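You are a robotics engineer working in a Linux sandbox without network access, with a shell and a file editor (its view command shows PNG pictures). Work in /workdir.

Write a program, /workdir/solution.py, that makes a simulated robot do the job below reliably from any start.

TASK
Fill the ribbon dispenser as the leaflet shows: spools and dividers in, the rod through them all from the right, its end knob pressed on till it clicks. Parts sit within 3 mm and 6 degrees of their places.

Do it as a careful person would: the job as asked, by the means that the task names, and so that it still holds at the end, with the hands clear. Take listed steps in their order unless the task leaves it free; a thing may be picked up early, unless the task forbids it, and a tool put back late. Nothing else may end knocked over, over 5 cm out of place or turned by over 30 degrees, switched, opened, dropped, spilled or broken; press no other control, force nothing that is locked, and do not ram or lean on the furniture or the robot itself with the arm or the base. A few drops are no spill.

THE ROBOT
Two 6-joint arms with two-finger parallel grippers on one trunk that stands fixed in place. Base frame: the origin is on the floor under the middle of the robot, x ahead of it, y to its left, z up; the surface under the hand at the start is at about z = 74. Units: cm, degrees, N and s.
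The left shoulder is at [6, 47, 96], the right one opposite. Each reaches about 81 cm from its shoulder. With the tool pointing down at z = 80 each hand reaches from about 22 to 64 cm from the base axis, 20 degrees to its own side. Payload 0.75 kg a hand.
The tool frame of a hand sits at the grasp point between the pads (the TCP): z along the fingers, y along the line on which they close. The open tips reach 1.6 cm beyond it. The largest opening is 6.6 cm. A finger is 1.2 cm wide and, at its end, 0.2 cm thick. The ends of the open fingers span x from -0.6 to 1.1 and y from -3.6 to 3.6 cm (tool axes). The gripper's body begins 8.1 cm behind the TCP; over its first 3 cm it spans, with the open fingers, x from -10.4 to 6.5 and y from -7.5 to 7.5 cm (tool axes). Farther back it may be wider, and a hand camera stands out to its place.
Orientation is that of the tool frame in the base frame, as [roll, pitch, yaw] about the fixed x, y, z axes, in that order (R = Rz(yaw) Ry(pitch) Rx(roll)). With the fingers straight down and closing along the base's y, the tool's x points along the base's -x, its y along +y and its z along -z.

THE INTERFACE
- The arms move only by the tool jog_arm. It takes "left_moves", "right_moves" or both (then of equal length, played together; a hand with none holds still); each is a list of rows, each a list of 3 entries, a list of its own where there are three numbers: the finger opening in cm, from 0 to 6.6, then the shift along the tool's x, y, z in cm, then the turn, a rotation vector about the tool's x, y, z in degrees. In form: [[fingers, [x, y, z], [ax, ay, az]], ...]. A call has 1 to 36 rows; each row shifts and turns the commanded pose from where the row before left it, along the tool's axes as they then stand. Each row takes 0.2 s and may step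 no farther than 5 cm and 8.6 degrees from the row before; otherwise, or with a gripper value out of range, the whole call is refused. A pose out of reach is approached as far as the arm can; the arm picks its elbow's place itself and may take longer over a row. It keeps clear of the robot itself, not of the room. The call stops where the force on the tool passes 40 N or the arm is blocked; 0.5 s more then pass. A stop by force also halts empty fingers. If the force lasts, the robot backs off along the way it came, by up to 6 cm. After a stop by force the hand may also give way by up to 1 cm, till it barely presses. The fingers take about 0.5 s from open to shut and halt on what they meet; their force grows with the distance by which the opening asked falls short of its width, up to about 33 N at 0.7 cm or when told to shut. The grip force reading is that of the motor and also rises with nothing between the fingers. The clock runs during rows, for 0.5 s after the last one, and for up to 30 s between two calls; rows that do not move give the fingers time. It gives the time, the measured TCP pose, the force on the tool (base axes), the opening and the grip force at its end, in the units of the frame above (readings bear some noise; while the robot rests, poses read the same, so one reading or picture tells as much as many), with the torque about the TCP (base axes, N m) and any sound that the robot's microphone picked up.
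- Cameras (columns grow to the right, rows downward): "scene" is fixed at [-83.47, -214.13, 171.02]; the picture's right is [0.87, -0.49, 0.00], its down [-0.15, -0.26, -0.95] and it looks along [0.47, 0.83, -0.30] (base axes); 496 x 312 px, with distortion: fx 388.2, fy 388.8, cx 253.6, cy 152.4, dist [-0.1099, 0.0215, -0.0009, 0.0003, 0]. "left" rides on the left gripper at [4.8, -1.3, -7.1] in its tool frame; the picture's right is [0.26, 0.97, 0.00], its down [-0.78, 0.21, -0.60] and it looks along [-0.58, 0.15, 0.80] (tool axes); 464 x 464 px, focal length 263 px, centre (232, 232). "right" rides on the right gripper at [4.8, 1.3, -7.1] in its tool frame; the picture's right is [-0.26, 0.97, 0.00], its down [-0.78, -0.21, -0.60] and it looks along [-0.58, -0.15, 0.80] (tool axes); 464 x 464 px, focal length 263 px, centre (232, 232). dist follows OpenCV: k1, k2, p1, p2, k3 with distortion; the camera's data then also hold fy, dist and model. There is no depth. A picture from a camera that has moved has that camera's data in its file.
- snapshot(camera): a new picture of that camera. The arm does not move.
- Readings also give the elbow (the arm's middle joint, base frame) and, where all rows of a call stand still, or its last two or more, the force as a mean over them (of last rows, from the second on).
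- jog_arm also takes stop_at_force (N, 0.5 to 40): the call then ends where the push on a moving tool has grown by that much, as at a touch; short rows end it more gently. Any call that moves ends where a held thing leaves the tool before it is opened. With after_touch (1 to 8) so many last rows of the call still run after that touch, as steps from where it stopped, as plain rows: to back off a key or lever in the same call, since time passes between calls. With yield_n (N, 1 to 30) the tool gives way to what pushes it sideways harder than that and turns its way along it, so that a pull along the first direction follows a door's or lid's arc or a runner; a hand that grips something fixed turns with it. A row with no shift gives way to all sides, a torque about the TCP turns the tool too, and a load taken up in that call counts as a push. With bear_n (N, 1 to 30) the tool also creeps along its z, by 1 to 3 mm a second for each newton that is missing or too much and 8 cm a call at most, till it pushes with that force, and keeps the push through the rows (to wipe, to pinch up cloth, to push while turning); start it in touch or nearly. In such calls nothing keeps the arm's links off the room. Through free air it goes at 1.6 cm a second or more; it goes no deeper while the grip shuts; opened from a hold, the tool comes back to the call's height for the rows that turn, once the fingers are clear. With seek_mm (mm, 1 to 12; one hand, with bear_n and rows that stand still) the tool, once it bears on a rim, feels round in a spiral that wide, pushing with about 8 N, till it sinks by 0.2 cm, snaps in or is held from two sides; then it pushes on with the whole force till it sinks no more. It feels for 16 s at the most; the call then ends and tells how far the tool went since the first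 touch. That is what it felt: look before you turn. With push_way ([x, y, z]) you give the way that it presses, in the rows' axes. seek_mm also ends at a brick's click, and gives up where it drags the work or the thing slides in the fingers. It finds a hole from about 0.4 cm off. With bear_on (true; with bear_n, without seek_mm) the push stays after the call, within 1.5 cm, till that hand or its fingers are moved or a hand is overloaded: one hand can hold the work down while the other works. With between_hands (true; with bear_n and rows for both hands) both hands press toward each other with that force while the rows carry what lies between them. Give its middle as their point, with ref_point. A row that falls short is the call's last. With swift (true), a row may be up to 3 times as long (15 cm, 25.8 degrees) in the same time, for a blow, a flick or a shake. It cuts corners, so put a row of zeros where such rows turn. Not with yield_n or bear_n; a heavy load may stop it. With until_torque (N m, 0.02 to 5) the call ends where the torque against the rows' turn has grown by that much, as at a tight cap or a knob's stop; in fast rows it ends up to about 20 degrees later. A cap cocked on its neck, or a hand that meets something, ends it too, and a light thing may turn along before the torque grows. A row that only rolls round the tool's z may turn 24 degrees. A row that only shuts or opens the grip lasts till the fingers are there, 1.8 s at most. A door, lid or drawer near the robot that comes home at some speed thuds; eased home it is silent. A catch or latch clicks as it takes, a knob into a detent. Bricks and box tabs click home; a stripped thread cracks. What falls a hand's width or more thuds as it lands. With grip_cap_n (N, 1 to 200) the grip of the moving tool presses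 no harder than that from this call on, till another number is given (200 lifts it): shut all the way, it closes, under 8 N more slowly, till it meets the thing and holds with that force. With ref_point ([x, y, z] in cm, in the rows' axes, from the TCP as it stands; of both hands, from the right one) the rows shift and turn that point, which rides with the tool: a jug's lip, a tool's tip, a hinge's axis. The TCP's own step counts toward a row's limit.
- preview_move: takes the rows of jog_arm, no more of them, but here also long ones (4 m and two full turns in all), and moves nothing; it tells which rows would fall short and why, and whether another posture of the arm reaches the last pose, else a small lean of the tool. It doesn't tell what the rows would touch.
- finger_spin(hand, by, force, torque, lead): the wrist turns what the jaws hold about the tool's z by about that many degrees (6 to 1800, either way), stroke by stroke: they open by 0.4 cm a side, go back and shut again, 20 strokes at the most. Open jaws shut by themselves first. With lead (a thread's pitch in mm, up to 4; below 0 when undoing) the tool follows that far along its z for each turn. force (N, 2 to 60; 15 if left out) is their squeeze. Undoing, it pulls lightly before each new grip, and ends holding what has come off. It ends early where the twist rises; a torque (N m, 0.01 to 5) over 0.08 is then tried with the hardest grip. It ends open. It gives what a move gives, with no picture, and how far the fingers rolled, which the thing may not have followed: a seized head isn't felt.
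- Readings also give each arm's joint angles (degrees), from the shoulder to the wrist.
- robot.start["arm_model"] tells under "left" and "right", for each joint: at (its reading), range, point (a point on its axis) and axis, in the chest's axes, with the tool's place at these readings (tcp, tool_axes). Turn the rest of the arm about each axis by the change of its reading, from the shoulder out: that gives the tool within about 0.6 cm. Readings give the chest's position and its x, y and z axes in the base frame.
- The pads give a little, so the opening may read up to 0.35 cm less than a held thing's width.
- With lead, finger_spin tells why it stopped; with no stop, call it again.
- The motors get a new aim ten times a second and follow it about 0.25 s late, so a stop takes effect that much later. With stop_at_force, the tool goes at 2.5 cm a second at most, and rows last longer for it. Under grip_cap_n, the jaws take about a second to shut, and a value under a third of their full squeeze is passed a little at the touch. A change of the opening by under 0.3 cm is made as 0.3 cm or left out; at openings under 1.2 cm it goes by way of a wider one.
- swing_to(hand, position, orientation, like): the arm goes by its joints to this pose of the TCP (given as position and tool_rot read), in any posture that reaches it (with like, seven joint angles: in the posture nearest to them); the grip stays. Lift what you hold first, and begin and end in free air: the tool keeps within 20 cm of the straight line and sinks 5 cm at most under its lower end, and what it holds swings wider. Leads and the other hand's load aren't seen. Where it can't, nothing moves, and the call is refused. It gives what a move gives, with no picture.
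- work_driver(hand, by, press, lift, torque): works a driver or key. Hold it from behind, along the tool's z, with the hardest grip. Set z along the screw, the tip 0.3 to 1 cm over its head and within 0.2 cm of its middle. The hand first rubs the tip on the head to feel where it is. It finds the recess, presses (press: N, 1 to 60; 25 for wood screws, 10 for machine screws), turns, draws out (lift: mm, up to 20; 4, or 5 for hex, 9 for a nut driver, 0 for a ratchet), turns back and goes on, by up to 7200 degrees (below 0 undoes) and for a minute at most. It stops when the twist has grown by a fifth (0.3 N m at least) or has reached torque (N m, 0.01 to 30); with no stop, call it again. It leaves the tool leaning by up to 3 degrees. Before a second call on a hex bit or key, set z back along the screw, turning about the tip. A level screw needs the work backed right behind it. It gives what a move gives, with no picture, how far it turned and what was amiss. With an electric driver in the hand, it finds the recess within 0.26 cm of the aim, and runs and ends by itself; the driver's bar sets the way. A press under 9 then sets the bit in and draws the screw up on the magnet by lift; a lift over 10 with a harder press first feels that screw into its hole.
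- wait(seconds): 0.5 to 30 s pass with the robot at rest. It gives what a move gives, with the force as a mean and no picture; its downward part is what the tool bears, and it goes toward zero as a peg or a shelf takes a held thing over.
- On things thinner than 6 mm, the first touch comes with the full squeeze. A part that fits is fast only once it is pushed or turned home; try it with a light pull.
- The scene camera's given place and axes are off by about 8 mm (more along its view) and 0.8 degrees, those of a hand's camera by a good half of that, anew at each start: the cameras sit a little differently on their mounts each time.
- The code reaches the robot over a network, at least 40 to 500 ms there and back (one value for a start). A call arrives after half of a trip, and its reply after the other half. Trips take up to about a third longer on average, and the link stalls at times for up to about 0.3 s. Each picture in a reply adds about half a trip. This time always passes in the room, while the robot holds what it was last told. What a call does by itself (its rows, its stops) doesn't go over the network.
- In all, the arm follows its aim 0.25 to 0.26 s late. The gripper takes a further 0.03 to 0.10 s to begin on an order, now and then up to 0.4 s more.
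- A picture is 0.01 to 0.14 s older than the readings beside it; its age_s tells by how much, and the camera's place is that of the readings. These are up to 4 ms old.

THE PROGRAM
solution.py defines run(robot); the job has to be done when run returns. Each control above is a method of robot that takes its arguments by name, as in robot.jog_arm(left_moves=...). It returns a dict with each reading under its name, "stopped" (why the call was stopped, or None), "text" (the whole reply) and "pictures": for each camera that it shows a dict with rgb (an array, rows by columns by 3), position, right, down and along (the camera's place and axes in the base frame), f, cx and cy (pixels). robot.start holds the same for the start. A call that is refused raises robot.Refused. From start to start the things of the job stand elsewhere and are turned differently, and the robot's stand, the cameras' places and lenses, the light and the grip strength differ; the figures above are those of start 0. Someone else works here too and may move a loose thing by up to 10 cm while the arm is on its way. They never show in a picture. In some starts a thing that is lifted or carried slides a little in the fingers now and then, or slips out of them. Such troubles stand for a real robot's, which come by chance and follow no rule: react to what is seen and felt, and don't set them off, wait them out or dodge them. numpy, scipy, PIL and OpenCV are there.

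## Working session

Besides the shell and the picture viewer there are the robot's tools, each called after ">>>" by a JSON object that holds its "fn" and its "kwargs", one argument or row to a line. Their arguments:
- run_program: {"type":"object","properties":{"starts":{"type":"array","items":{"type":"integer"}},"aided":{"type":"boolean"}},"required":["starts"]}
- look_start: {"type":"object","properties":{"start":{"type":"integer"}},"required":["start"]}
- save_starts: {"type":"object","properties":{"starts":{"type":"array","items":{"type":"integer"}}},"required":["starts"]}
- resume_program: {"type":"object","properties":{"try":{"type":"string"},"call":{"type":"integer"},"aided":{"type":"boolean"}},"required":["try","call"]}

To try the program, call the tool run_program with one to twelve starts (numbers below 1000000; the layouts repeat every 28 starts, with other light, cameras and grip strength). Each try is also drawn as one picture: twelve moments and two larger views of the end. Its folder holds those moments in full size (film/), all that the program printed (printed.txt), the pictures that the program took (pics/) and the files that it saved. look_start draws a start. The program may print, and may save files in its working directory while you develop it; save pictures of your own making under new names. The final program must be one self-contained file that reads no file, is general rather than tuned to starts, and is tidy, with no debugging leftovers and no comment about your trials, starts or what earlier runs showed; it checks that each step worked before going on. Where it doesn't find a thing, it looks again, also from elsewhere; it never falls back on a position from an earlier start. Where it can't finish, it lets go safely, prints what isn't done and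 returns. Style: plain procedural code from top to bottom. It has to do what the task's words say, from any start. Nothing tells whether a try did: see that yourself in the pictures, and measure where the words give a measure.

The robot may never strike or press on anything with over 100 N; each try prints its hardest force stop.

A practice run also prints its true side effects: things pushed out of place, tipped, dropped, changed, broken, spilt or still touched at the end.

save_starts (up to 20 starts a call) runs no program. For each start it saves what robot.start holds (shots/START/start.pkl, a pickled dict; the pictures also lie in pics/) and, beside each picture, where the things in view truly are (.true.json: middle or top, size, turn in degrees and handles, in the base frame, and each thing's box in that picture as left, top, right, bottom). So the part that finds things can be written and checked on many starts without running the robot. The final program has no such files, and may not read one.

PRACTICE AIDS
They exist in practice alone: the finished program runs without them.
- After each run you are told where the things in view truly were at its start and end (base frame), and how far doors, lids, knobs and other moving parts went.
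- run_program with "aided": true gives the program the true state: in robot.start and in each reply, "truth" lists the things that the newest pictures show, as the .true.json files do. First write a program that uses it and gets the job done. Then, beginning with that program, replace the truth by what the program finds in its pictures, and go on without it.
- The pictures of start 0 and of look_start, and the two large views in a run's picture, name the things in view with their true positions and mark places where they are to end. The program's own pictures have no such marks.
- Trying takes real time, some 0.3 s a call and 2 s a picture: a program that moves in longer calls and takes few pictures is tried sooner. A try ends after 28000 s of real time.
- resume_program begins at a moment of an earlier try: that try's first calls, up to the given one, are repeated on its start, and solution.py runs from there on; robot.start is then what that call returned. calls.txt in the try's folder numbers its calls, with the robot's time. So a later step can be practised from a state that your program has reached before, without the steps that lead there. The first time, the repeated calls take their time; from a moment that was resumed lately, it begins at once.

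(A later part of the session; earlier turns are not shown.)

>>> {"fn": "run_program", "kwargs": {
  "starts": [34,35,36,37,38,39,40,41,46,52,53,54],
  "aided": true
}}

```text
start 34: the program ran to its end; ended at 776 s after 382 calls; force stops 0; side effects: none; picture: runs/020_start34/film.png
truly, at the start (base frame, cm): red satin spool middle [55.2, 32.9, 76.5], turned 139.0 degrees; yellow satin spool middle [33.7, 40.8, 77.6], turned -90.0 degrees; green satin spool middle [48.1, 18.4, 77.4], turned 82.0 degrees; blue satin spool middle [48.4, 38.2, 77.4], turned 131.0 degrees; purple satin spool middle [37.8, 27.7, 77.4], turned -117.0 degrees; spool divider middle [45.5, -6.2, 78.8], turned -90.0 degrees; spool divider middle [45.5, -10.7, 78.8], turned -90.0 degrees; spool divider middle [45.5, -15.2, 78.8], turned -90.0 degrees; spool divider middle [45.5, -19.7, 78.8], turned -90.0 degrees; spool rod middle [27.6, -12.8, 76.9], turned -180.0 degrees; end knob middle [29.7, 24.3, 76.3], turned -90.0 degrees; ribbon holder middle [36.7, 8.8, 78.1], turned -90.0 degrees; ribbon dispenser board middle [36.7, 8.8, 75.5], turned -90.0 degrees; leaflet middle [65.4, 3.8, 87.3], turned -91.0 degrees
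truly, at the end (base frame, cm): red satin spool middle [36.9, 15.3, 78.8], turned 90.0 degrees; purple satin spool middle [36.8, 2.5, 78.8], turned -90.0 degrees; spool divider middle [36.9, 13.8, 80.0], turned 90.0 degrees; spool divider middle [36.9, 10.6, 80.0], turned 90.0 degrees; spool divider middle [36.9, 7.4, 80.0], turned 90.0 degrees; spool divider middle [36.9, 4.2, 80.0], turned 90.0 degrees; spool rod middle [36.9, 8.7, 78.7], turned -180.0 degrees; end knob middle [36.9, 18.8, 78.7], turned 0.0 degrees; ribbon holder middle [36.9, 9.0, 78.1], turned -90.0 degrees; ribbon dispenser board middle [36.8, 8.9, 75.5], turned -90.0 degrees; leaflet middle [65.4, 3.8, 87.3], turned -91.0 degrees
[382] clicked True 382 calls

start 35: the program ran to its end; ended at 904 s after 400 calls; force stops 0; side effects: none; picture: runs/020_start35/film.png
truly, at the start (base frame, cm): red satin spool middle [52.9, 25.2, 77.4], turned -114.0 degrees; yellow satin spool middle [37.0, 39.2, 77.4], turned -55.0 degrees; green satin spool middle [51.3, 16.0, 77.4], turned 94.0 degrees; blue satin spool middle [49.9, 43.9, 75.1], turned 49.0 degrees; purple satin spool middle [36.4, 30.8, 77.4], turned 113.0 degrees; spool divider middle [50.5, -11.2, 78.8], turned -90.0 degrees; spool divider middle [50.5, -15.7, 78.8], turned -90.0 degrees; spool divider middle [50.5, -20.2, 78.8], turned -90.0 degrees; spool divider middle [50.5, -24.7, 78.8], turned -90.0 degrees; spool rod middle [32.6, -17.8, 76.9], turned -180.0 degrees; end knob middle [34.7, 19.3, 76.3], turned -102.0 degrees; ribbon holder middle [41.7, 3.8, 78.1], turned -90.0 degrees; ribbon dispenser board middle [41.7, 3.8, 75.5], turned -90.0 degrees
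truly, at the end (base frame, cm): red satin spool middle [41.8, 10.3, 78.8], turned -90.0 degrees; green satin spool middle [41.8, 3.9, 78.8], turned 90.0 degrees; blue satin spool middle [41.8, 0.6, 78.8], turned 90.0 degrees; purple satin spool middle [41.8, -2.6, 78.8], turned 90.0 degrees; spool divider middle [41.9, 8.7, 80.0], turned 90.0 degrees; spool divider middle [41.9, 5.5, 80.0], turned 90.0 degrees; spool divider middle [41.9, 2.3, 80.0], turned 90.0 degrees; spool divider middle [41.9, -0.9, 80.0], turned 90.0 degrees; spool rod middle [41.9, 3.6, 78.7], turned -180.0 degrees; end knob middle [41.9, 13.7, 78.7], turned 0.0 degrees; ribbon holder middle [41.8, 3.9, 78.1], turned -90.0 degrees; ribbon dispenser board middle [41.8, 3.8, 75.5], turned -90.0 degrees; leaflet middle [74.9, 2.6, 87.3], turned -90.0 degrees
[400] clicked True 400 calls

start 36: the program ran to its end; ended at 744 s after 397 calls; force stops 0; side effects: none; picture: runs/020_start36/film.png
truly, at the start (base frame, cm): red satin spool middle [49.9, 24.2, 77.4], turned 136.0 degrees; yellow satin spool middle [38.7, 35.8, 77.6], turned -90.0 degrees; green satin spool middle [50.8, 10.5, 77.4], turned -8.0 degrees; blue satin spool middle [60.5, 30.5, 76.5], turned 10.0 degrees; purple satin spool middle [43.5, 27.3, 77.4], turned 171.0 degrees; spool divider middle [50.5, -11.2, 78.8], turned -90.0 degrees; spool divider middle [50.5, -15.7, 78.8], turned -90.0 degrees; spool divider middle [50.5, -20.2, 78.8], turned -90.0 degrees; spool divider middle [50.5, -24.7, 78.8], turned -90.0 degrees; spool rod middle [32.6, -17.8, 76.9], turned -180.0 degrees; end knob middle [34.7, 19.3, 76.3], turned -90.0 degrees; ribbon holder middle [41.7, 3.8, 78.1], turned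 -90.0 degrees; ribbon dispenser board middle [41.7, 3.8, 75.5], turned -90.0 degrees; leaflet middle [76.2, 4.9, 87.3], turned -89.0 degrees
truly, at the end (base frame, cm): red satin spool middle [41.8, 10.3, 78.8], turned 90.0 degrees; purple satin spool middle [41.8, -2.3, 78.8], turned 90.0 degrees; spool divider middle [41.9, 8.7, 80.0], turned 90.0 degrees; spool divider middle [41.9, 5.5, 80.0], turned 90.0 degrees; spool divider middle [41.9, 2.3, 80.0], turned 90.0 degrees; spool divider middle [41.9, -0.9, 80.0], turned 90.0 degrees; spool rod middle [41.8, 3.6, 78.7], turned 180.0 degrees; end knob middle [41.8, 13.7, 78.7], turned 180.0 degrees; ribbon holder middle [41.8, 3.9, 78.1], turned -90.0 degrees; ribbon dispenser board middle [41.7, 3.8, 75.5], turned -90.0 degrees; leaflet middle [76.2, 4.9, 87.3], turned -89.0 degrees
[369] Trouble: the rod is not to be seen in the fingers 
[397] clicked True 397 calls

start 37: the program ran to its end; ended at 873 s after 401 calls; force stops 0; side effects: none; picture: runs/020_start37/film.png
truly, at the start (base frame, cm): red satin spool middle [44.2, 32.8, 77.6], turned -90.0 degrees; yellow satin spool middle [33.7, 40.8, 77.6], turned -90.0 degrees; green satin spool middle [53.2, 28.1, 75.1], turned 58.0 degrees; blue satin spool middle [52.1, 38.1, 76.5], turned 158.0 degrees; purple satin spool middle [37.9, 29.7, 77.4], turned 180.0 degrees; spool divider middle [45.5, -6.2, 78.8], turned -90.0 degrees; spool divider middle [45.5, -10.7, 78.8], turned -90.0 degrees; spool divider middle [45.5, -15.2, 78.8], turned -90.0 degrees; spool divider middle [45.5, -19.7, 78.8], turned -90.0 degrees; spool rod middle [27.6, -12.8, 76.9], turned -180.0 degrees; end knob middle [29.7, 24.3,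 76.3], turned -90.0 degrees; ribbon holder middle [36.7, 8.8, 78.1], turned -90.0 degrees; ribbon dispenser board middle [36.7, 8.8, 75.5], turned -90.0 degrees; leaflet middle [71.7, -4.2, 87.3], turned -86.0 degrees
truly, at the end (base frame, cm): red satin spool middle [36.8, 15.3, 78.8], turned -90.0 degrees; purple satin spool middle [36.8, 2.6, 78.8], turned 90.0 degrees; spool divider middle [36.9, 13.8, 80.0], turned 90.0 degrees; spool divider middle [36.8, 10.5, 80.0], turned 90.0 degrees; spool divider middle [36.8, 7.4, 80.0], turned 90.0 degrees; spool divider middle [36.9, 4.2, 80.0], turned 90.0 degrees; spool rod middle [36.8, 8.6, 78.7], turned -180.0 degrees; end knob middle [36.8, 18.7, 78.7], turned 1.0 degrees; ribbon holder middle [36.8, 8.9, 78.1], turned -90.0 degrees; ribbon dispenser board middle [36.7, 8.9, 75.5], turned -90.0 degrees; leaflet middle [71.7, -4.2, 87.3], turned -86.0 degrees
[401] clicked True 401 calls

start 38: the program ran to its end; ended at 853 s after 430 calls; force stops 0; side effects: none; picture: runs/020_start38/film.png
truly, at the start (base frame, cm): red satin spool middle [44.2, 32.8, 77.6], turned -90.0 degrees; yellow satin spool middle [33.7, 40.8, 77.6], turned -90.0 degrees; green satin spool middle [49.1, 27.0, 77.4], turned 142.0 degrees; blue satin spool middle [53.6, 33.3, 75.1], turned -65.0 degrees; purple satin spool middle [33.7, 32.8, 77.6], turned -90.0 degrees; spool divider middle [45.5, -6.2, 78.8], turned -90.0 degrees; spool divider middle [45.5, -10.7, 78.8], turned -90.0 degrees; spool divider middle [45.5, -15.2, 78.8], turned -90.0 degrees; spool divider middle [45.5, -19.7, 78.8], turned -90.0 degrees; spool rod middle [27.6, -12.8, 76.9], turned -180.0 degrees; end knob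 middle [29.7, 24.3, 76.3], turned -90.0 degrees; ribbon holder middle [36.7, 8.8, 78.1], turned -90.0 degrees; ribbon dispenser board middle [36.7, 8.8, 75.5], turned -90.0 degrees; leaflet middle [67.2, 22.2, 87.3], turned -100.0 degrees
truly, at the end (base frame, cm): red satin spool middle [36.7, 15.2, 78.8], turned -90.0 degrees; yellow satin spool middle [36.7, 12.2, 78.8], turned -90.0 degrees; green satin spool middle [36.7, 8.9, 78.8], turned 90.0 degrees; blue satin spool middle [36.8, 5.6, 78.8], turned -90.0 degrees; purple satin spool middle [36.8, 2.7, 78.8], turned -90.0 degrees; spool divider middle [36.8, 13.6, 80.0], turned 90.0 degrees; spool divider middle [36.7, 10.5, 80.0], turned 91.0 degrees; spool divider middle [36.8, 7.3, 80.0], turned 91.0 degrees; spool divider middle [36.7, 4.1, 80.0], turned 90.0 degrees; spool rod middle [36.7, 8.6, 78.7], turned -179.0 degrees; end knob middle [36.6, 18.7, 78.7], turned 1.0 degrees; ribbon holder middle [36.7, 8.9, 78.1], turned -90.0 degrees; ribbon dispenser board middle [36.7, 8.8, 75.5], turned -90.0 degrees; leaflet middle [67.2, 22.2, 87.3], turned -100.0 degrees
[234] Trouble: the red spool does not sit in its bay 
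[235] Trouble: the red spool does not sit in its bay 
[235] Trouble: the red spool does not sit in its bay 
[235] Trouble: the red spool does not sit in its bay 
[315] Trouble: the blue spool does not sit in its bay 
[316] Trouble: the blue spool does not sit in its bay 
[316] Trouble: the blue spool does not sit in its bay 
[316] Trouble: the blue spool does not sit in its bay 
[430] clicked True 430 calls

start 39: the program ran to its end; ended at 559 s after 309 calls; force stops 0; side effects: none; picture: runs/020_start39/film.png
truly, at the start (base frame, cm): red satin spool middle [57.5, 31.5, 77.4], turned 123.0 degrees; yellow satin spool middle [42.9, 39.5, 77.4], turned 71.0 degrees; green satin spool middle [55.1, 15.2, 77.4], turned 80.0 degrees; blue satin spool middle [75.7, 38.6, 76.5], turned -87.0 degrees; purple satin spool middle [49.2, 26.0, 77.4], turned -90.0 degrees; spool divider middle [55.5, -11.2, 78.8], turned -90.0 degrees; spool divider middle [55.5, -15.7, 78.8], turned -90.0 degrees; spool divider middle [55.5, -20.2, 78.8], turned -90.0 degrees; spool divider middle [55.5, -24.7, 78.8], turned -90.0 degrees; spool rod middle [37.6, -17.8, 76.9], turned -180.0 degrees; end knob middle [39.7, 19.3, 76.3], turned -57.0 degrees; ribbon holder middle [46.7, 3.8, 78.1], turned -90.0 degrees; ribbon dispenser board middle [46.7, 3.8, 75.5], turned -90.0 degrees; leaflet middle [78.4, 14.5, 87.3], turned -93.0 degrees
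truly, at the end (base frame, cm): red satin spool middle [46.9, 10.3, 78.8], turned 90.0 degrees; yellow satin spool middle [46.9, 7.3, 78.8], turned 90.0 degrees; green satin spool middle [46.9, 3.7, 78.8], turned 90.0 degrees; blue satin spool middle [75.7, 38.6, 76.5], turned -87.0 degrees; purple satin spool middle [46.9, -2.4, 78.8], turned -90.0 degrees; spool divider middle [47.0, 8.7, 80.0], turned 90.0 degrees; spool divider middle [46.9, 5.5, 80.0], turned 90.0 degrees; spool divider middle [33.0, -5.9, 74.9], turned -180.0 degrees; spool divider middle [46.9, -0.9, 80.0], turned 90.0 degrees; spool rod middle [46.9, 3.6, 78.7], turned -180.0 degrees; end knob middle [46.9, 13.7, 78.7], turned 180.0 degrees; ribbon holder middle [46.9, 3.9, 78.1], turned -90.0 degrees; ribbon dispenser board middle [46.8, 3.8, 75.5], turned -90.0 degrees; leaflet middle [78.4, 14.5, 87.3], turned -93.0 degrees
[116] Trouble: the divider 3 slipped out of the right hand [-8.93 -2.04  8.37] r[ 0.9  0.6 90.9]
[118]    truth [([-13.8, -9.7, 0.0], -180.0, 91)]
[121] Trouble: the divider 3 is not to be seen 
[221] Trouble: the blue spool cannot be gripped where it is 
[221] Trouble: the blue spool cannot be gripped where it is 
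[221] Trouble: the blue spool cannot be gripped where it is 
[221] Trouble: the blue spool cannot be gripped where it is 
[309] clicked True 309 calls

start 40: the program ran to its end; ended at 702 s after 372 calls; force stops 0; side effects: none; picture: runs/020_start40/film.png
truly, at the start (base frame, cm): red satin spool middle [57.1, 29.4, 76.5], turned -118.0 degrees; yellow satin spool middle [38.7, 40.8, 77.6], turned -90.0 degrees; green satin spool middle [58.1, 16.6, 76.5], turned -76.0 degrees; blue satin spool middle [58.4, 35.6, 75.1], turned 43.0 degrees; purple satin spool middle [41.8, 29.0, 77.4], turned -118.0 degrees; spool divider middle [50.5, -6.2, 78.8], turned -90.0 degrees; spool divider middle [50.5, -10.7, 78.8], turned -90.0 degrees; spool divider middle [50.5, -15.2, 78.8], turned -90.0 degrees; spool divider middle [50.5, -19.7, 78.8], turned -90.0 degrees; spool rod middle [32.6, -12.8, 76.9], turned -180.0 degrees; end knob middle [34.7, 24.3, 76.3], turned -90.0 degrees; ribbon holder middle [41.7, 8.8, 78.1], turned -90.0 degrees; ribbon dispenser board middle [41.7, 8.8, 75.5], turned -90.0 degrees
truly, at the end (base frame, cm): red satin spool middle [41.7, 15.2, 78.8], turned -90.0 degrees; purple satin spool middle [41.7, 2.4, 78.8], turned -90.0 degrees; spool divider middle [41.8, 13.7, 80.0], turned 90.0 degrees; spool divider middle [41.8, 10.5, 80.0], turned 90.0 degrees; spool divider middle [41.8, 7.3, 80.0], turned 90.0 degrees; spool divider middle [41.8, 4.1, 80.0], turned 90.0 degrees; spool rod middle [41.7, 8.6, 78.7], turned 180.0 degrees; end knob middle [41.8, 18.7, 78.7], turned 11.0 degrees; ribbon holder middle [41.7, 8.9, 78.1], turned -90.0 degrees; ribbon dispenser board middle [41.7, 8.8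, 75.5], turned -90.0 degrees; leaflet middle [75.7, 0.2, 87.3], turned -87.0 degrees
[372] clicked True 372 calls

start 41: the program ran to its end; ended at 771 s after 403 calls; force stops 0; side effects: none; picture: runs/020_start41/film.png
truly, at the start (base frame, cm): red satin spool middle [64.7, 24.1, 76.5], turned 94.0 degrees; yellow satin spool middle [38.8, 32.2, 77.4], turned 161.0 degrees; green satin spool middle [54.1, 9.7, 77.4], turned -150.0 degrees; blue satin spool middle [42.4, 31.4, 77.4], turned 104.0 degrees; purple satin spool middle [44.3, 27.3, 77.4], turned 29.0 degrees; spool divider middle [50.5, -11.2, 78.8], turned -90.0 degrees; spool divider middle [50.5, -15.7, 78.8], turned -90.0 degrees; spool divider middle [50.5, -20.2, 78.8], turned -90.0 degrees; spool divider middle [50.5, -24.7, 78.8], turned -90.0 degrees; spool rod middle [32.6, -17.8, 76.9], turned -180.0 degrees; end knob middle [34.7, 19.3, 76.3], turned -133.0 degrees; ribbon holder middle [41.7, 3.8, 78.1], turned -90.0 degrees; ribbon dispenser board middle [41.7, 3.8, 75.5], turned -90.0 degrees
truly, at the end (base frame, cm): purple satin spool middle [41.9, -2.5, 78.8], turned -90.0 degrees; spool divider middle [41.9, 8.7, 80.0], turned 90.0 degrees; spool divider middle [41.9, 5.5, 80.0], turned 90.0 degrees; spool divider middle [41.9, 2.4, 80.0], turned 90.0 degrees; spool divider middle [41.9, -0.8, 80.0], turned 90.0 degrees; spool rod middle [41.9, 3.6, 78.7], turned -180.0 degrees; end knob middle [41.9, 13.8, 78.7], turned 0.0 degrees; ribbon holder middle [41.8, 3.9, 78.1], turned -90.0 degrees; ribbon dispenser board middle [41.8, 3.9, 75.5], turned -90.0 degrees; leaflet middle [75.7, 3.0, 87.3], turned -84.0 degrees
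[202] Trouble: the left arm has no free way 
[202] Trouble: the left arm has no free way 
[202] Trouble: the left arm has no free way 
[202] Trouble: the left arm has no free way 
[211] Trouble: the left arm has no free way 
[212] Trouble: the left arm has no free way 
[345] Trouble: the rod jams 
[403] clicked True 403 calls

start 46: the program ran to its end; ended at 874 s after 410 calls; force stops 0; side effects: none; picture: runs/020_start46/film.png
truly, at the start (base frame, cm): red satin spool middle [58.3, 25.1, 77.4], turned -23.0 degrees; yellow satin spool middle [44.8, 31.5, 77.4], turned -85.0 degrees; green satin spool middle [58.1, 11.5, 77.4], turned -107.0 degrees; blue satin spool middle [64.3, 32.3, 76.5], turned -64.0 degrees; purple satin spool middle [43.7, 27.8, 77.6], turned -90.0 degrees; spool divider middle [55.5, -11.2, 78.8], turned -90.0 degrees; spool divider middle [55.5, -15.7, 78.8], turned -90.0 degrees; spool divider middle [55.5, -20.2, 78.8], turned -90.0 degrees; spool divider middle [55.5, -24.7, 78.8], turned -90.0 degrees; spool rod middle [37.6, -17.8, 76.9], turned -180.0 degrees; end knob middle [39.7, 19.3, 76.3], turned -90.0 degrees; ribbon holder middle [46.7, 3.8, 78.1], turned -90.0 degrees; ribbon dispenser board middle [46.7, 3.8, 75.5], turned -90.0 degrees
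truly, at the end (base frame, cm): red satin spool middle [47.8, 9.9, 78.8], turned -89.0 degrees; purple satin spool middle [48.0, -2.6, 78.8], turned 91.0 degrees; spool divider middle [47.8, 8.3, 80.0], turned 91.0 degrees; spool divider middle [47.9, 5.1, 80.0], turned 91.0 degrees; spool divider middle [47.9, 1.9, 80.0], turned 91.0 degrees; spool divider middle [47.9, -1.3, 80.0], turned 91.0 degrees; spool rod middle [47.9, 3.2, 78.7], turned -179.0 degrees; end knob middle [47.8, 13.3, 78.7], turned 1.0 degrees; ribbon holder middle [47.9, 3.5, 78.1], turned -89.0 degrees; ribbon dispenser board middle [47.8, 3.4, 75.5], turned -89.0 degrees; leaflet middle [76.8, 3.1, 87.3], turned -96.0 degrees
[231] Trouble: the green is not where it was 
[291] Trouble: the purple spool does not sit in its bay 
[334] Trouble: the purple spool cannot be gripped in its bay 
[334] Trouble: the purple spool cannot be gripped in its bay 
[334] Trouble: the purple spool cannot be gripped in its bay 
[372] Trouble: the rod jams 
[410] clicked True 410 calls

start 52: the program ran to its end; ended at 746 s after 381 calls; force stops 0; side effects: none; picture: runs/020_start52/film.png
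truly, at the start (base frame, cm): red satin spool middle [58.2, 29.1, 76.5], turned 57.0 degrees; yellow satin spool middle [35.8, 43.8, 75.1], turned -56.0 degrees; green satin spool middle [48.1, 16.5, 77.4], turned 96.0 degrees; blue satin spool middle [50.6, 39.4, 77.4], turned 27.0 degrees; purple satin spool middle [38.1, 31.8, 77.4], turned 84.0 degrees; spool divider middle [50.5, -11.2, 78.8], turned -90.0 degrees; spool divider middle [50.5, -15.7, 78.8], turned -90.0 degrees; spool divider middle [50.5, -20.2, 78.8], turned -90.0 degrees; spool divider middle [50.5, -24.7, 78.8], turned -90.0 degrees; spool rod middle [32.6, -17.8, 76.9], turned -180.0 degrees; end knob middle [34.7, 19.3, 76.3], turned -90.0 degrees; ribbon holder middle [41.7, 3.8, 78.1], turned -90.0 degrees; ribbon dispenser board middle [41.7, 3.8, 75.5], turned -90.0 degrees
truly, at the end (base frame, cm): red satin spool middle [41.9, 10.2, 78.8], turned 90.0 degrees; yellow satin spool middle [41.9, 7.2, 78.8], turned 90.0 degrees; green satin spool middle [41.9, 4.1, 78.8], turned 90.0 degrees; blue satin spool middle [41.9, 0.7, 78.8], turned -90.0 degrees; purple satin spool middle [41.9, -2.4, 78.8], turned 90.0 degrees; spool divider middle [41.9, 8.7, 80.0], turned 90.0 degrees; spool divider middle [41.9, 5.6, 80.0], turned 90.0 degrees; spool divider middle [41.8, 2.3, 80.0], turned 90.0 degrees; spool divider middle [41.9, -0.8, 80.0], turned 90.0 degrees; spool rod middle [41.9, 3.6, 78.7], turned 180.0 degrees; end knob middle [41.9, 13.8, 78.7], turned 0.0 degrees; ribbon holder middle [41.9, 4.0, 78.1], turned -90.0 degrees; ribbon dispenser board middle [41.8, 3.9, 75.5], turned -90.0 degrees; leaflet middle [77.1, -1.3, 87.3], turned -89.0 degrees
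[137] Trouble: the divider 3 does not go into its slot 
[381] clicked True 381 calls

start 53: the program ran to its end; ended at 856 s after 423 calls; force stops 0; side effects: none; picture: runs/020_start53/film.png
truly, at the start (base frame, cm): red satin spool middle [65.1, 30.5, 76.5], turned -103.0 degrees; yellow satin spool middle [32.3, 55.4, 75.1], turned -81.0 degrees; green satin spool middle [44.2, 29.8, 77.6], turned -90.0 degrees; blue satin spool middle [47.6, 47.9, 77.4], turned 5.0 degrees; purple satin spool middle [37.1, 31.7, 77.4], turned 151.0 degrees; spool divider middle [45.5, -1.2, 78.8], turned -90.0 degrees; spool divider middle [45.5, -5.7, 78.8], turned -90.0 degrees; spool divider middle [45.5, -10.2, 78.8], turned -90.0 degrees; spool divider middle [45.5, -14.7, 78.8], turned -90.0 degrees; spool rod middle [27.6, -7.8, 76.9], turned -180.0 degrees; end knob middle [29.7, 29.3, 76.3], turned -33.0 degrees; ribbon holder middle [36.7, 13.8, 78.1], turned -90.0 degrees; ribbon dispenser board middle [36.7, 13.8, 75.5], turned -90.0 degrees; leaflet middle [65.6, 6.6, 87.3], turned -92.0 degrees
truly, at the end (base frame, cm): red satin spool middle [36.8, 20.3, 78.8], turned -91.0 degrees; yellow satin spool middle [36.8, 17.1, 78.8], turned 89.0 degrees; green satin spool middle [36.7, 13.9, 78.8], turned -90.0 degrees; blue satin spool middle [36.7, 10.7, 78.8], turned -90.0 degrees; purple satin spool middle [36.7, 7.6, 78.8], turned 89.0 degrees; spool divider middle [36.8, 18.7, 80.0], turned 90.0 degrees; spool divider middle [36.7, 15.5, 80.0], turned 89.0 degrees; spool divider middle [36.7, 12.3, 80.0], turned 90.0 degrees; spool divider middle [36.7, 9.1, 80.0], turned 89.0 degrees; spool rod middle [36.7, 13.6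, 78.7], turned 179.0 degrees; end knob middle [36.9, 23.7, 78.7], turned 0.0 degrees; ribbon holder middle [36.7, 13.9, 78.1], turned -91.0 degrees; ribbon dispenser board middle [36.7, 13.9, 75.5], turned -90.0 degrees; leaflet middle [65.6, 6.6, 87.3], turned -92.0 degrees
[205] Trouble: the red is not where it was 
[423] clicked True 423 calls

start 54: the program ran to its end; ended at 807 s after 392 calls; force stops 0; side effects: none; picture: runs/020_start54/film.png
truly, at the start (base frame, cm): red satin spool middle [54.4, 31.0, 75.1], turned 70.0 degrees; yellow satin spool middle [33.7, 35.8, 77.6], turned -90.0 degrees; green satin spool middle [47.3, 15.6, 77.4], turned 43.0 degrees; blue satin spool middle [53.6, 36.0, 75.1], turned -46.0 degrees; purple satin spool middle [40.0, 25.1, 77.4], turned 120.0 degrees; spool divider middle [45.5, -11.2, 78.8], turned -90.0 degrees; spool divider middle [45.5, -15.7, 78.8], turned -90.0 degrees; spool divider middle [45.5, -20.2, 78.8], turned -90.0 degrees; spool divider middle [45.5, -24.7, 78.8], turned -90.0 degrees; spool rod middle [27.6, -17.8, 76.9], turned -180.0 degrees; ribbon holder middle [36.7, 3.8, 78.1], turned -90.0 degrees; ribbon dispenser board middle [36.7, 3.8, 75.5], turned -90.0 degrees; leaflet middle [71.3, 14.9, 87.3], turned -90.0 degrees
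truly, at the end (base frame, cm): red satin spool middle [38.3, 10.4, 78.8], turned 91.0 degrees; blue satin spool middle [38.5, -1.0, 78.8], turned -89.0 degrees; purple satin spool middle [19.9, 0.5, 76.5], turned 91.0 degrees; spool divider middle [38.3, 8.7, 80.0], turned 91.0 degrees; spool divider middle [38.4, 5.5, 80.0], turned 91.0 degrees; spool divider middle [38.5, 2.3, 80.0], turned 91.0 degrees; spool divider middle [25.1, 4.2, 75.1], turned 179.0 degrees; spool rod middle [38.4, 3.6, 78.7], turned -179.0 degrees; end knob middle [38.2, 13.7, 78.7], turned 1.0 degrees; ribbon holder middle [38.4, 3.9, 78.1], turned -89.0 degrees; ribbon dispenser board middle [38.4, 3.8, 75.5], turned -89.0 degrees; leaflet middle [71.3, 14.9, 87.3], turned -90.0 degrees
[161] Trouble: the divider 4 slipped out of the right hand [-8.93 -1.77  8.38] r[ 0.5  0.1 91.3]
[168] Trouble: the divider 4 is not to be seen 
[240] Trouble: the green spool does not sit in its bay 
[244] Trouble: the green spool cannot be gripped where it is 
[244] Trouble: the green spool cannot be gripped where it is 
[244] Trouble: the green spool cannot be gripped where it is 
[279] Trouble: the blue spool does not sit in its bay 
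[297] Trouble: the blue spool does not sit in its bay 
[298] Trouble: the blue spool cannot be gripped where it is 
[298] Trouble: the blue spool cannot be gripped where it is 
[322] Trouble: the purple spool does not sit in its bay 
[323] Trouble: the purple spool cannot be gripped where it is 
[323] Trouble: the purple spool cannot be gripped where it is 
[323] Trouble: the purple spool cannot be gripped where it is 
[392] clicked True 392 calls
```

```bash
cd /workdir && ls && wc -l src/*.py && cat src/a_head.py src/b_model.py
```

```text
__pycache__
all_truth.txt
ba0.py
build.py
dev
kin.py
lg.sh
mont.py
ov.py
pics
runs
shots
solution.py
src
start0
v
   84 src/a_head.py
  183 src/b_model.py
  282 src/c_fit.py
  311 src/d_arm.py
  235 src/e_see.py
  102 src/f_hand.py
   80 src/g_start.py
   59 src/h_divider.py
  194 src/i_spool.py
  124 src/j_rod.py
   24 src/k_run.py
 1678 total
"""Fill the ribbon dispenser: four dividers, five spools, the rod and its end knob.

All places are in the board's frame: origin under the middle of the holder, on top of the
board, x ahead, y to the left, z up, in cm. The hand cameras are located against a model of
the kit in every picture, and that corrects what the arms read.
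"""
from functools import lru_cache
from itertools import product
from types import SimpleNamespace as Record

import cv2
import numpy as np
from scipy.spatial import ConvexHull
from scipy.spatial.transform import Rotation

DEG = np.pi / 180
X, Y, Z = np.eye(3)


class Trouble(Exception):
    """A step that has not worked."""


class Dropped(Trouble):
    """A thing has left the fingers."""


# ---------------------------------------------------------------- poses

def turn(axis, degrees):
    return cv2.Rodrigues(np.asarray(axis, float) * (degrees * DEG))[0]


def pose(place=(0, 0, 0), axes=np.eye(3)):
    result = np.eye(4)
    result[:3, :3], result[:3, 3] = axes, place
    return result


def inverse(frame):
    return pose(-frame[:3, :3].T @ frame[:3, 3], frame[:3, :3].T)


def apply(frame, points):
    return np.asarray(points, float) @ frame[:3, :3].T + frame[:3, 3]


def shifted(frame, by):
    return pose(by) @ frame


def step_pose(step):
    """The pose made by a shift and a rotation vector (radians)."""
    return pose(step[:3], Rotation.from_rotvec(step[3:]).as_matrix())


def step_between(first, second):
    """Shift and rotation vector from one pose to another, in the axes of the first."""
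    change = inverse(first) @ second
    return np.r_[change[:3, 3], Rotation.from_matrix(change[:3, :3]).as_rotvec()]


def blend(first, second, part):
    """The pose that lies this part of the straight way from one pose to another."""
    return first @ step_pose(part * step_between(first, second))


def spread(shift, degrees):
    """Covariance of a pose from the standard deviations of its shift and turn."""
    return np.diag(np.r_[np.broadcast_to(shift, 3), np.broadcast_to(degrees, 3) * DEG] ** 2)


def length(vector):
    return np.linalg.norm(vector, axis=-1)


def unit(vector):
    return vector / (length(vector)[..., None] + 1e-12)


def angle_between(first, second):
    return np.arccos(np.clip(unit(first) @ unit(second), -1, 1)) / DEG


# ---------------------------------------------------------------- models of the things

SURFACE_Z = 74.0                # the table's top in the robot's frame
TABLE_Z = -0.9
AXIS_Z = 3.9                    # height of the rod's axis in the holder
FLOOR_Z = 1.2                   # the holder's floor
HALF_LENGTH = 8.7               # of the holder
SLOTS = (4.8, 1.6, -1.6, -4.8)
BAYS = {"red": 6.4, "yellow": 3.2, "green": 0.0, "blue": -3.2, "purple": -6.4}
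RACK = [(8.8, y) for y in (-15.0, -19.5, -24.0, -28.5)]
CRADLES = [(7.5, 16), (7.5, 24), (7.5, 32), (-3, 24), (-3, 32)]
ROD_REST, KNOB_REST = (-9.1, -31, 2.0), (-7, 15.5, 1.36)
DIVIDER_HEIGHT = 7.8
SPOOL_RADIUS, SPOOL_HALF = 2.5, 1.1
ROD_TIP = 19.8                  # from the middle of the rod's head
TIP = np.array([0.33, 0, 1.6])  # the middle of the fingertips in the tool's frame
MOST_FACES = 34

# logarithms of brightness, red / green and blue / green of an upward face, less those of white
COLOURS = {
    "teal": (-0.7, -0.5, 0.03), "brown": (-0.4, 0.23, -0.24), "board": (-0.2, 0.12, -0.18),
    "divider": (-0.35, 0.15, -0.25), "rod": (-0.6, 0.26, -0.28), "knob": (-0.95, 0.3, -0.21),
    "table": (-0.42, -0.03, 0.02), "white": (0.0, 0.0, 0.0), "finger": (-1.5, 0.0, 0.0),
    "hole": (-0.7, 0.0, 0.0), "red": (-0.7, 0.95, 0.04), "yellow": (-0.3, 0.18, -0.95),
    "green": (-0.8, -0.48, -0.35), "blue": (-0.65, -0.21, 0.47), "purple": (-0.5, 0.36, 0.62),
}
MATERIALS = list(COLOURS)
LOOKS = np.array(list(COLOURS.values()))


def box(x0, x1, y0, y1, z0, z1):
    return np.array([[x, y, z] for x in (x0, x1) for y in (y0, y1) for z in (z0, z1)], float)


def plate(outline, *ys):
    """Corners of an outline in x and z, repeated at each y."""
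    return np.array([[x, y, z] for y in ys for x, z in outline], float)


def disc(radius, *ys, z=0.0, sides=32):
    angles = (np.arange(sides) + 0.5) * 2 * np.pi / sides
    return plate(np.c_[radius * np.cos(angles), z + radius * np.sin(angles)], *ys)


def make_shape(solids, spacing=0.25):
    """Face planes and points along the edges of a list of (corners, material) convex solids."""
    planes, edges = [], []
    for number, (corners, _) in enumerate(solids):
        faces = []
        for face in ConvexHull(corners).equations:
            if not any(np.abs(face - known).max() < 1e-4 for known in faces):
                faces.append(face)
        faces = np.array(faces)
        planes.append(faces[np.arange(MOST_FACES) % len(faces)])
        on = (np.abs(corners @ faces[:, :3].T + faces[:, 3]) < 1e-5).astype(int)
        for i, j in zip(*np.nonzero(np.triu(on @ on.T >= 2, 1))):
            run = corners[j] - corners[i]
            if length(run) < 0.06:
                continue
            sides = faces[np.flatnonzero(on[i] & on[j])[:2], :3].ravel()
            count = max(1, int(length(run) / spacing / (3 if length(run) > 22 else 1)))
            edges += [np.r_[corners[i] + run * (k + 0.5) / count, unit(run), sides, number]
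                      for k in range(count)]
    edges = np.array(edges)
    middles = np.array([(corners.min(0) + corners.max(0)) / 2 for corners, _ in solids])
    return Record(
        planes=np.array(planes), middles=middles,
        halves=np.array([np.ptp(corners, axis=0) / 2 for corners, _ in solids]),
        radii=np.array([length(solid[0] - middle).max() for solid, middle in zip(solids, middles)]),
        materials=np.array([MATERIALS.index(material) for _, material in solids]),
        corners=np.vstack([corners for corners, _ in solids]),
        points=edges[:, :3], runs=edges[:, 3:6], sides=edges[:, 6:12].reshape(-1, 2, 3),
        owners=edges[:, 12].astype(int))


def holder_shape():
    angles = np.arange(15, 166, 15) * DEG
    end = [(3.4, FLOOR_Z), *zip(2.6 * np.cos(angles), AXIS_Z + 2.6 * np.sin(angles)), (-3.4, FLOOR_Z)]
    rib = ((0.25, FLOOR_Z), (0.25, 2.88), (0.4, 3.18), (0.75, 3.18), (0.75, FLOOR_Z))
    solids = [(box(-4, 4, -HALF_LENGTH, HALF_LENGTH, 0, FLOOR_Z), "teal")]
    for s in (1, -1):
        solids += [(plate(end, s * 7.7, s * HALF_LENGTH), "teal"),
                   (disc(0.7, s * 7.69, s * 8.71, z=AXIS_Z, sides=16), "hole"),
                   (box(s * 3.2, s * 3.6, -7.7, 7.7, FLOOR_Z, 2.36), "teal")]
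        solids += [(box(s * 1.51, s * 2.0, max(y - 1.34, -7.7), min(y + 1.34, 7.7), FLOOR_Z, 1.89), "brown")
                   for y in BAYS.values()]
        solids += [(np.array([[s * x, slot + t * y, z] for x in (2.63, 3.18) for y, z in rib]), "teal")
                   for slot in SLOTS for t in (1, -1)]
    return make_shape(solids)


def board_shape():
    blocks = [box(-10.25, -7.95, y - 0.5, y + 0.5, 0, 1.55) for y in (-15.05, -28.8)]
    for s in (1, -1):
        for t in (1, -1):
            blocks += [box(s * 1.9, s * 4.89, t * 8.82, t * 9.59, 0, 0.77),
                       box(s * 4.12, s * 4.89, t * 6.6, t * 8.82, 0, 0.77)]
        blocks += [box(x - 2, x + 2, y + s * 0.27, y + s * 0.85, 0, 1.35) for x, y in RACK]
        blocks += [box(x + s * 1.5, x + s * 2, y - 1.5, y + 1.5, 0, 0.68) for x, y in CRADLES]
        blocks += [box(-9.1 + s * 0.5, -9.1 + s * 1.15, y - 0.5, y + 0.5, 1.55, 2.17) for y in (-15.05, -28.8)]
        blocks += [box(-7 + s * 0.73, -7 + s * 1.22, 14, 17, 0, 0.4)]
    return make_shape([(box(-13, 13, -36, 36, TABLE_Z, 0), "board")] + [(block, "brown") for block in blocks])


def divider_shape():
    """Its origin is the middle of its foot; y runs through it."""
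    outline = [(-3.1, 0), (3.1, 0), (3.1, 4.5), (1.2, DIVIDER_HEIGHT), (-1.2, DIVIDER_HEIGHT), (-3.1, 4.5)]
    hole = disc(0.8, -0.21, 0.21, z=AXIS_Z - FLOOR_Z, sides=16)
    return make_shape([(plate(outline, -0.2, 0.2), "divider"), (hole, "hole")], 0.15)


@lru_cache(maxsize=None)
def spool_shape(colour):
    """Its origin is its middle; y is its axis, as for the rod and the knob."""
    return make_shape([
        (disc(SPOOL_RADIUS, 0.95, SPOOL_HALF), "white"), (disc(SPOOL_RADIUS, -0.95, -SPOOL_HALF), "white"),
        (disc(2.4, -0.95, 0.95), colour), (disc(1.82, -1.105, 1.105), colour),
        (disc(1.27, -1.11, 1.11), "white"), (disc(0.72, -1.115, 1.115, sides=16), "hole")], 0.15)


def rod_shape():
    shaft = np.r_[disc(0.45, 1, ROD_TIP - 0.55, sides=16), disc(0.19, ROD_TIP, sides=16)]
    return make_shape([(shaft, "rod"), (disc(1.2, -1, 1), "knob")], 0.15)


def knob_shape():
    """Its hole opens toward -y."""
    return make_shape([(disc(1.2, -1, 1), "knob"), (disc(0.6, -1.01, 0, sides=16), "hole")], 0.1)


def finger_corners(side, opening):
    """The wedge of one finger and the thicker root behind it, in the tool's frame."""
    wedge = np.r_[box(-0.17, 0.83, 0, 0.15, 1.6, 1.6)[::2], box(-1.97, 1.85, 0.49, 2.4, -3.5, -3.5)[::2]]
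    root = np.r_[wedge[4:], box(-2.6, 2.9, 0.55, 2.6, -4.2, -4.2)[::2], box(-2.8, 2.9, 0.6, 2.8, -6.6, -6.6)[::2]]
    return [(part + [0, opening / 2, 0]) * [1, side, 1] for part in (wedge, root)]


def hand_corners(sign, opening):
    """Fingers, rail, both cameras and wrist, in the tool's frame."""
    housing = [(-2.6, -11.4), (-8.8, -8.9), (-10.6, -11.6), (-6.5, -14.2), (-2.6, -13.2)]
    return [*finger_corners(1, opening), *finger_corners(-1, opening), box(-2.6, 2.6, -7.5, 7.5, -11, -7.4),
            box(2.6, 6.3, -1.1, 1.1, -9, -6.3) - 1.3 * sign * Y, plate(housing, -2.4, 2.4),
            box(-3.5, 3.5, -3.5, 3.5, -23.5, -11)]


@lru_cache(maxsize=None)
def hand_shape(sign, opening):
    return make_shape([(corners, "finger") for corners in hand_corners(sign, opening)], 0.4)


@lru_cache(maxsize=None)
def leaflet_shape():
    """Its origin is on the table, under the middle of the page's lower edge."""
    return make_shape([(plate([(0, 0.3), (13.2, 26.9), (19.3, 0.3)], -21, 21), "white")], 0.15)


def finger_shape(opening):
    shape = make_shape([(finger_corners(side, opening)[0], "finger") for side in (1, -1)], 0.1)
    ends = shape.points[:, 2] > -2.2
    for name in ("points", "runs", "sides", "owners"):
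        setattr(shape, name, getattr(shape, name)[ends])
    return shape


def make_thing(name, shape, where, lost=False):
    return Record(name=name, shape=shape, pose=where, lost=lost)


def gap(first, second, most=3.0):
    """The free distance between two things, or a little less; below zero where they overlap."""
    for one, other in ((first, second), (second, first)):
        shape, into = other.shape, inverse(other.pose) @ one.pose
        apart = length(np.maximum(np.abs(apply(into, one.shape.middles)[:, None] - shape.middles) - shape.halves, 0))
        close = apart < one.shape.radii[:, None] + most
        if not close.any():
            break
        points, solids = apply(into, one.shape.points[close.any(1)[one.shape.owners]]), np.flatnonzero(close.any(0))
        outside = (np.abs(points[:, None] - shape.middles[solids]) - shape.halves[solids]).max(2)
        point, solid = np.nonzero(outside < most)
        planes = shape.planes[solids[solid]]
        heights = np.einsum("nfk,nk->nf", planes[..., :3], points[point]) + planes[..., 3]
        most = heights.max(1).min(initial=most)
    return most
```

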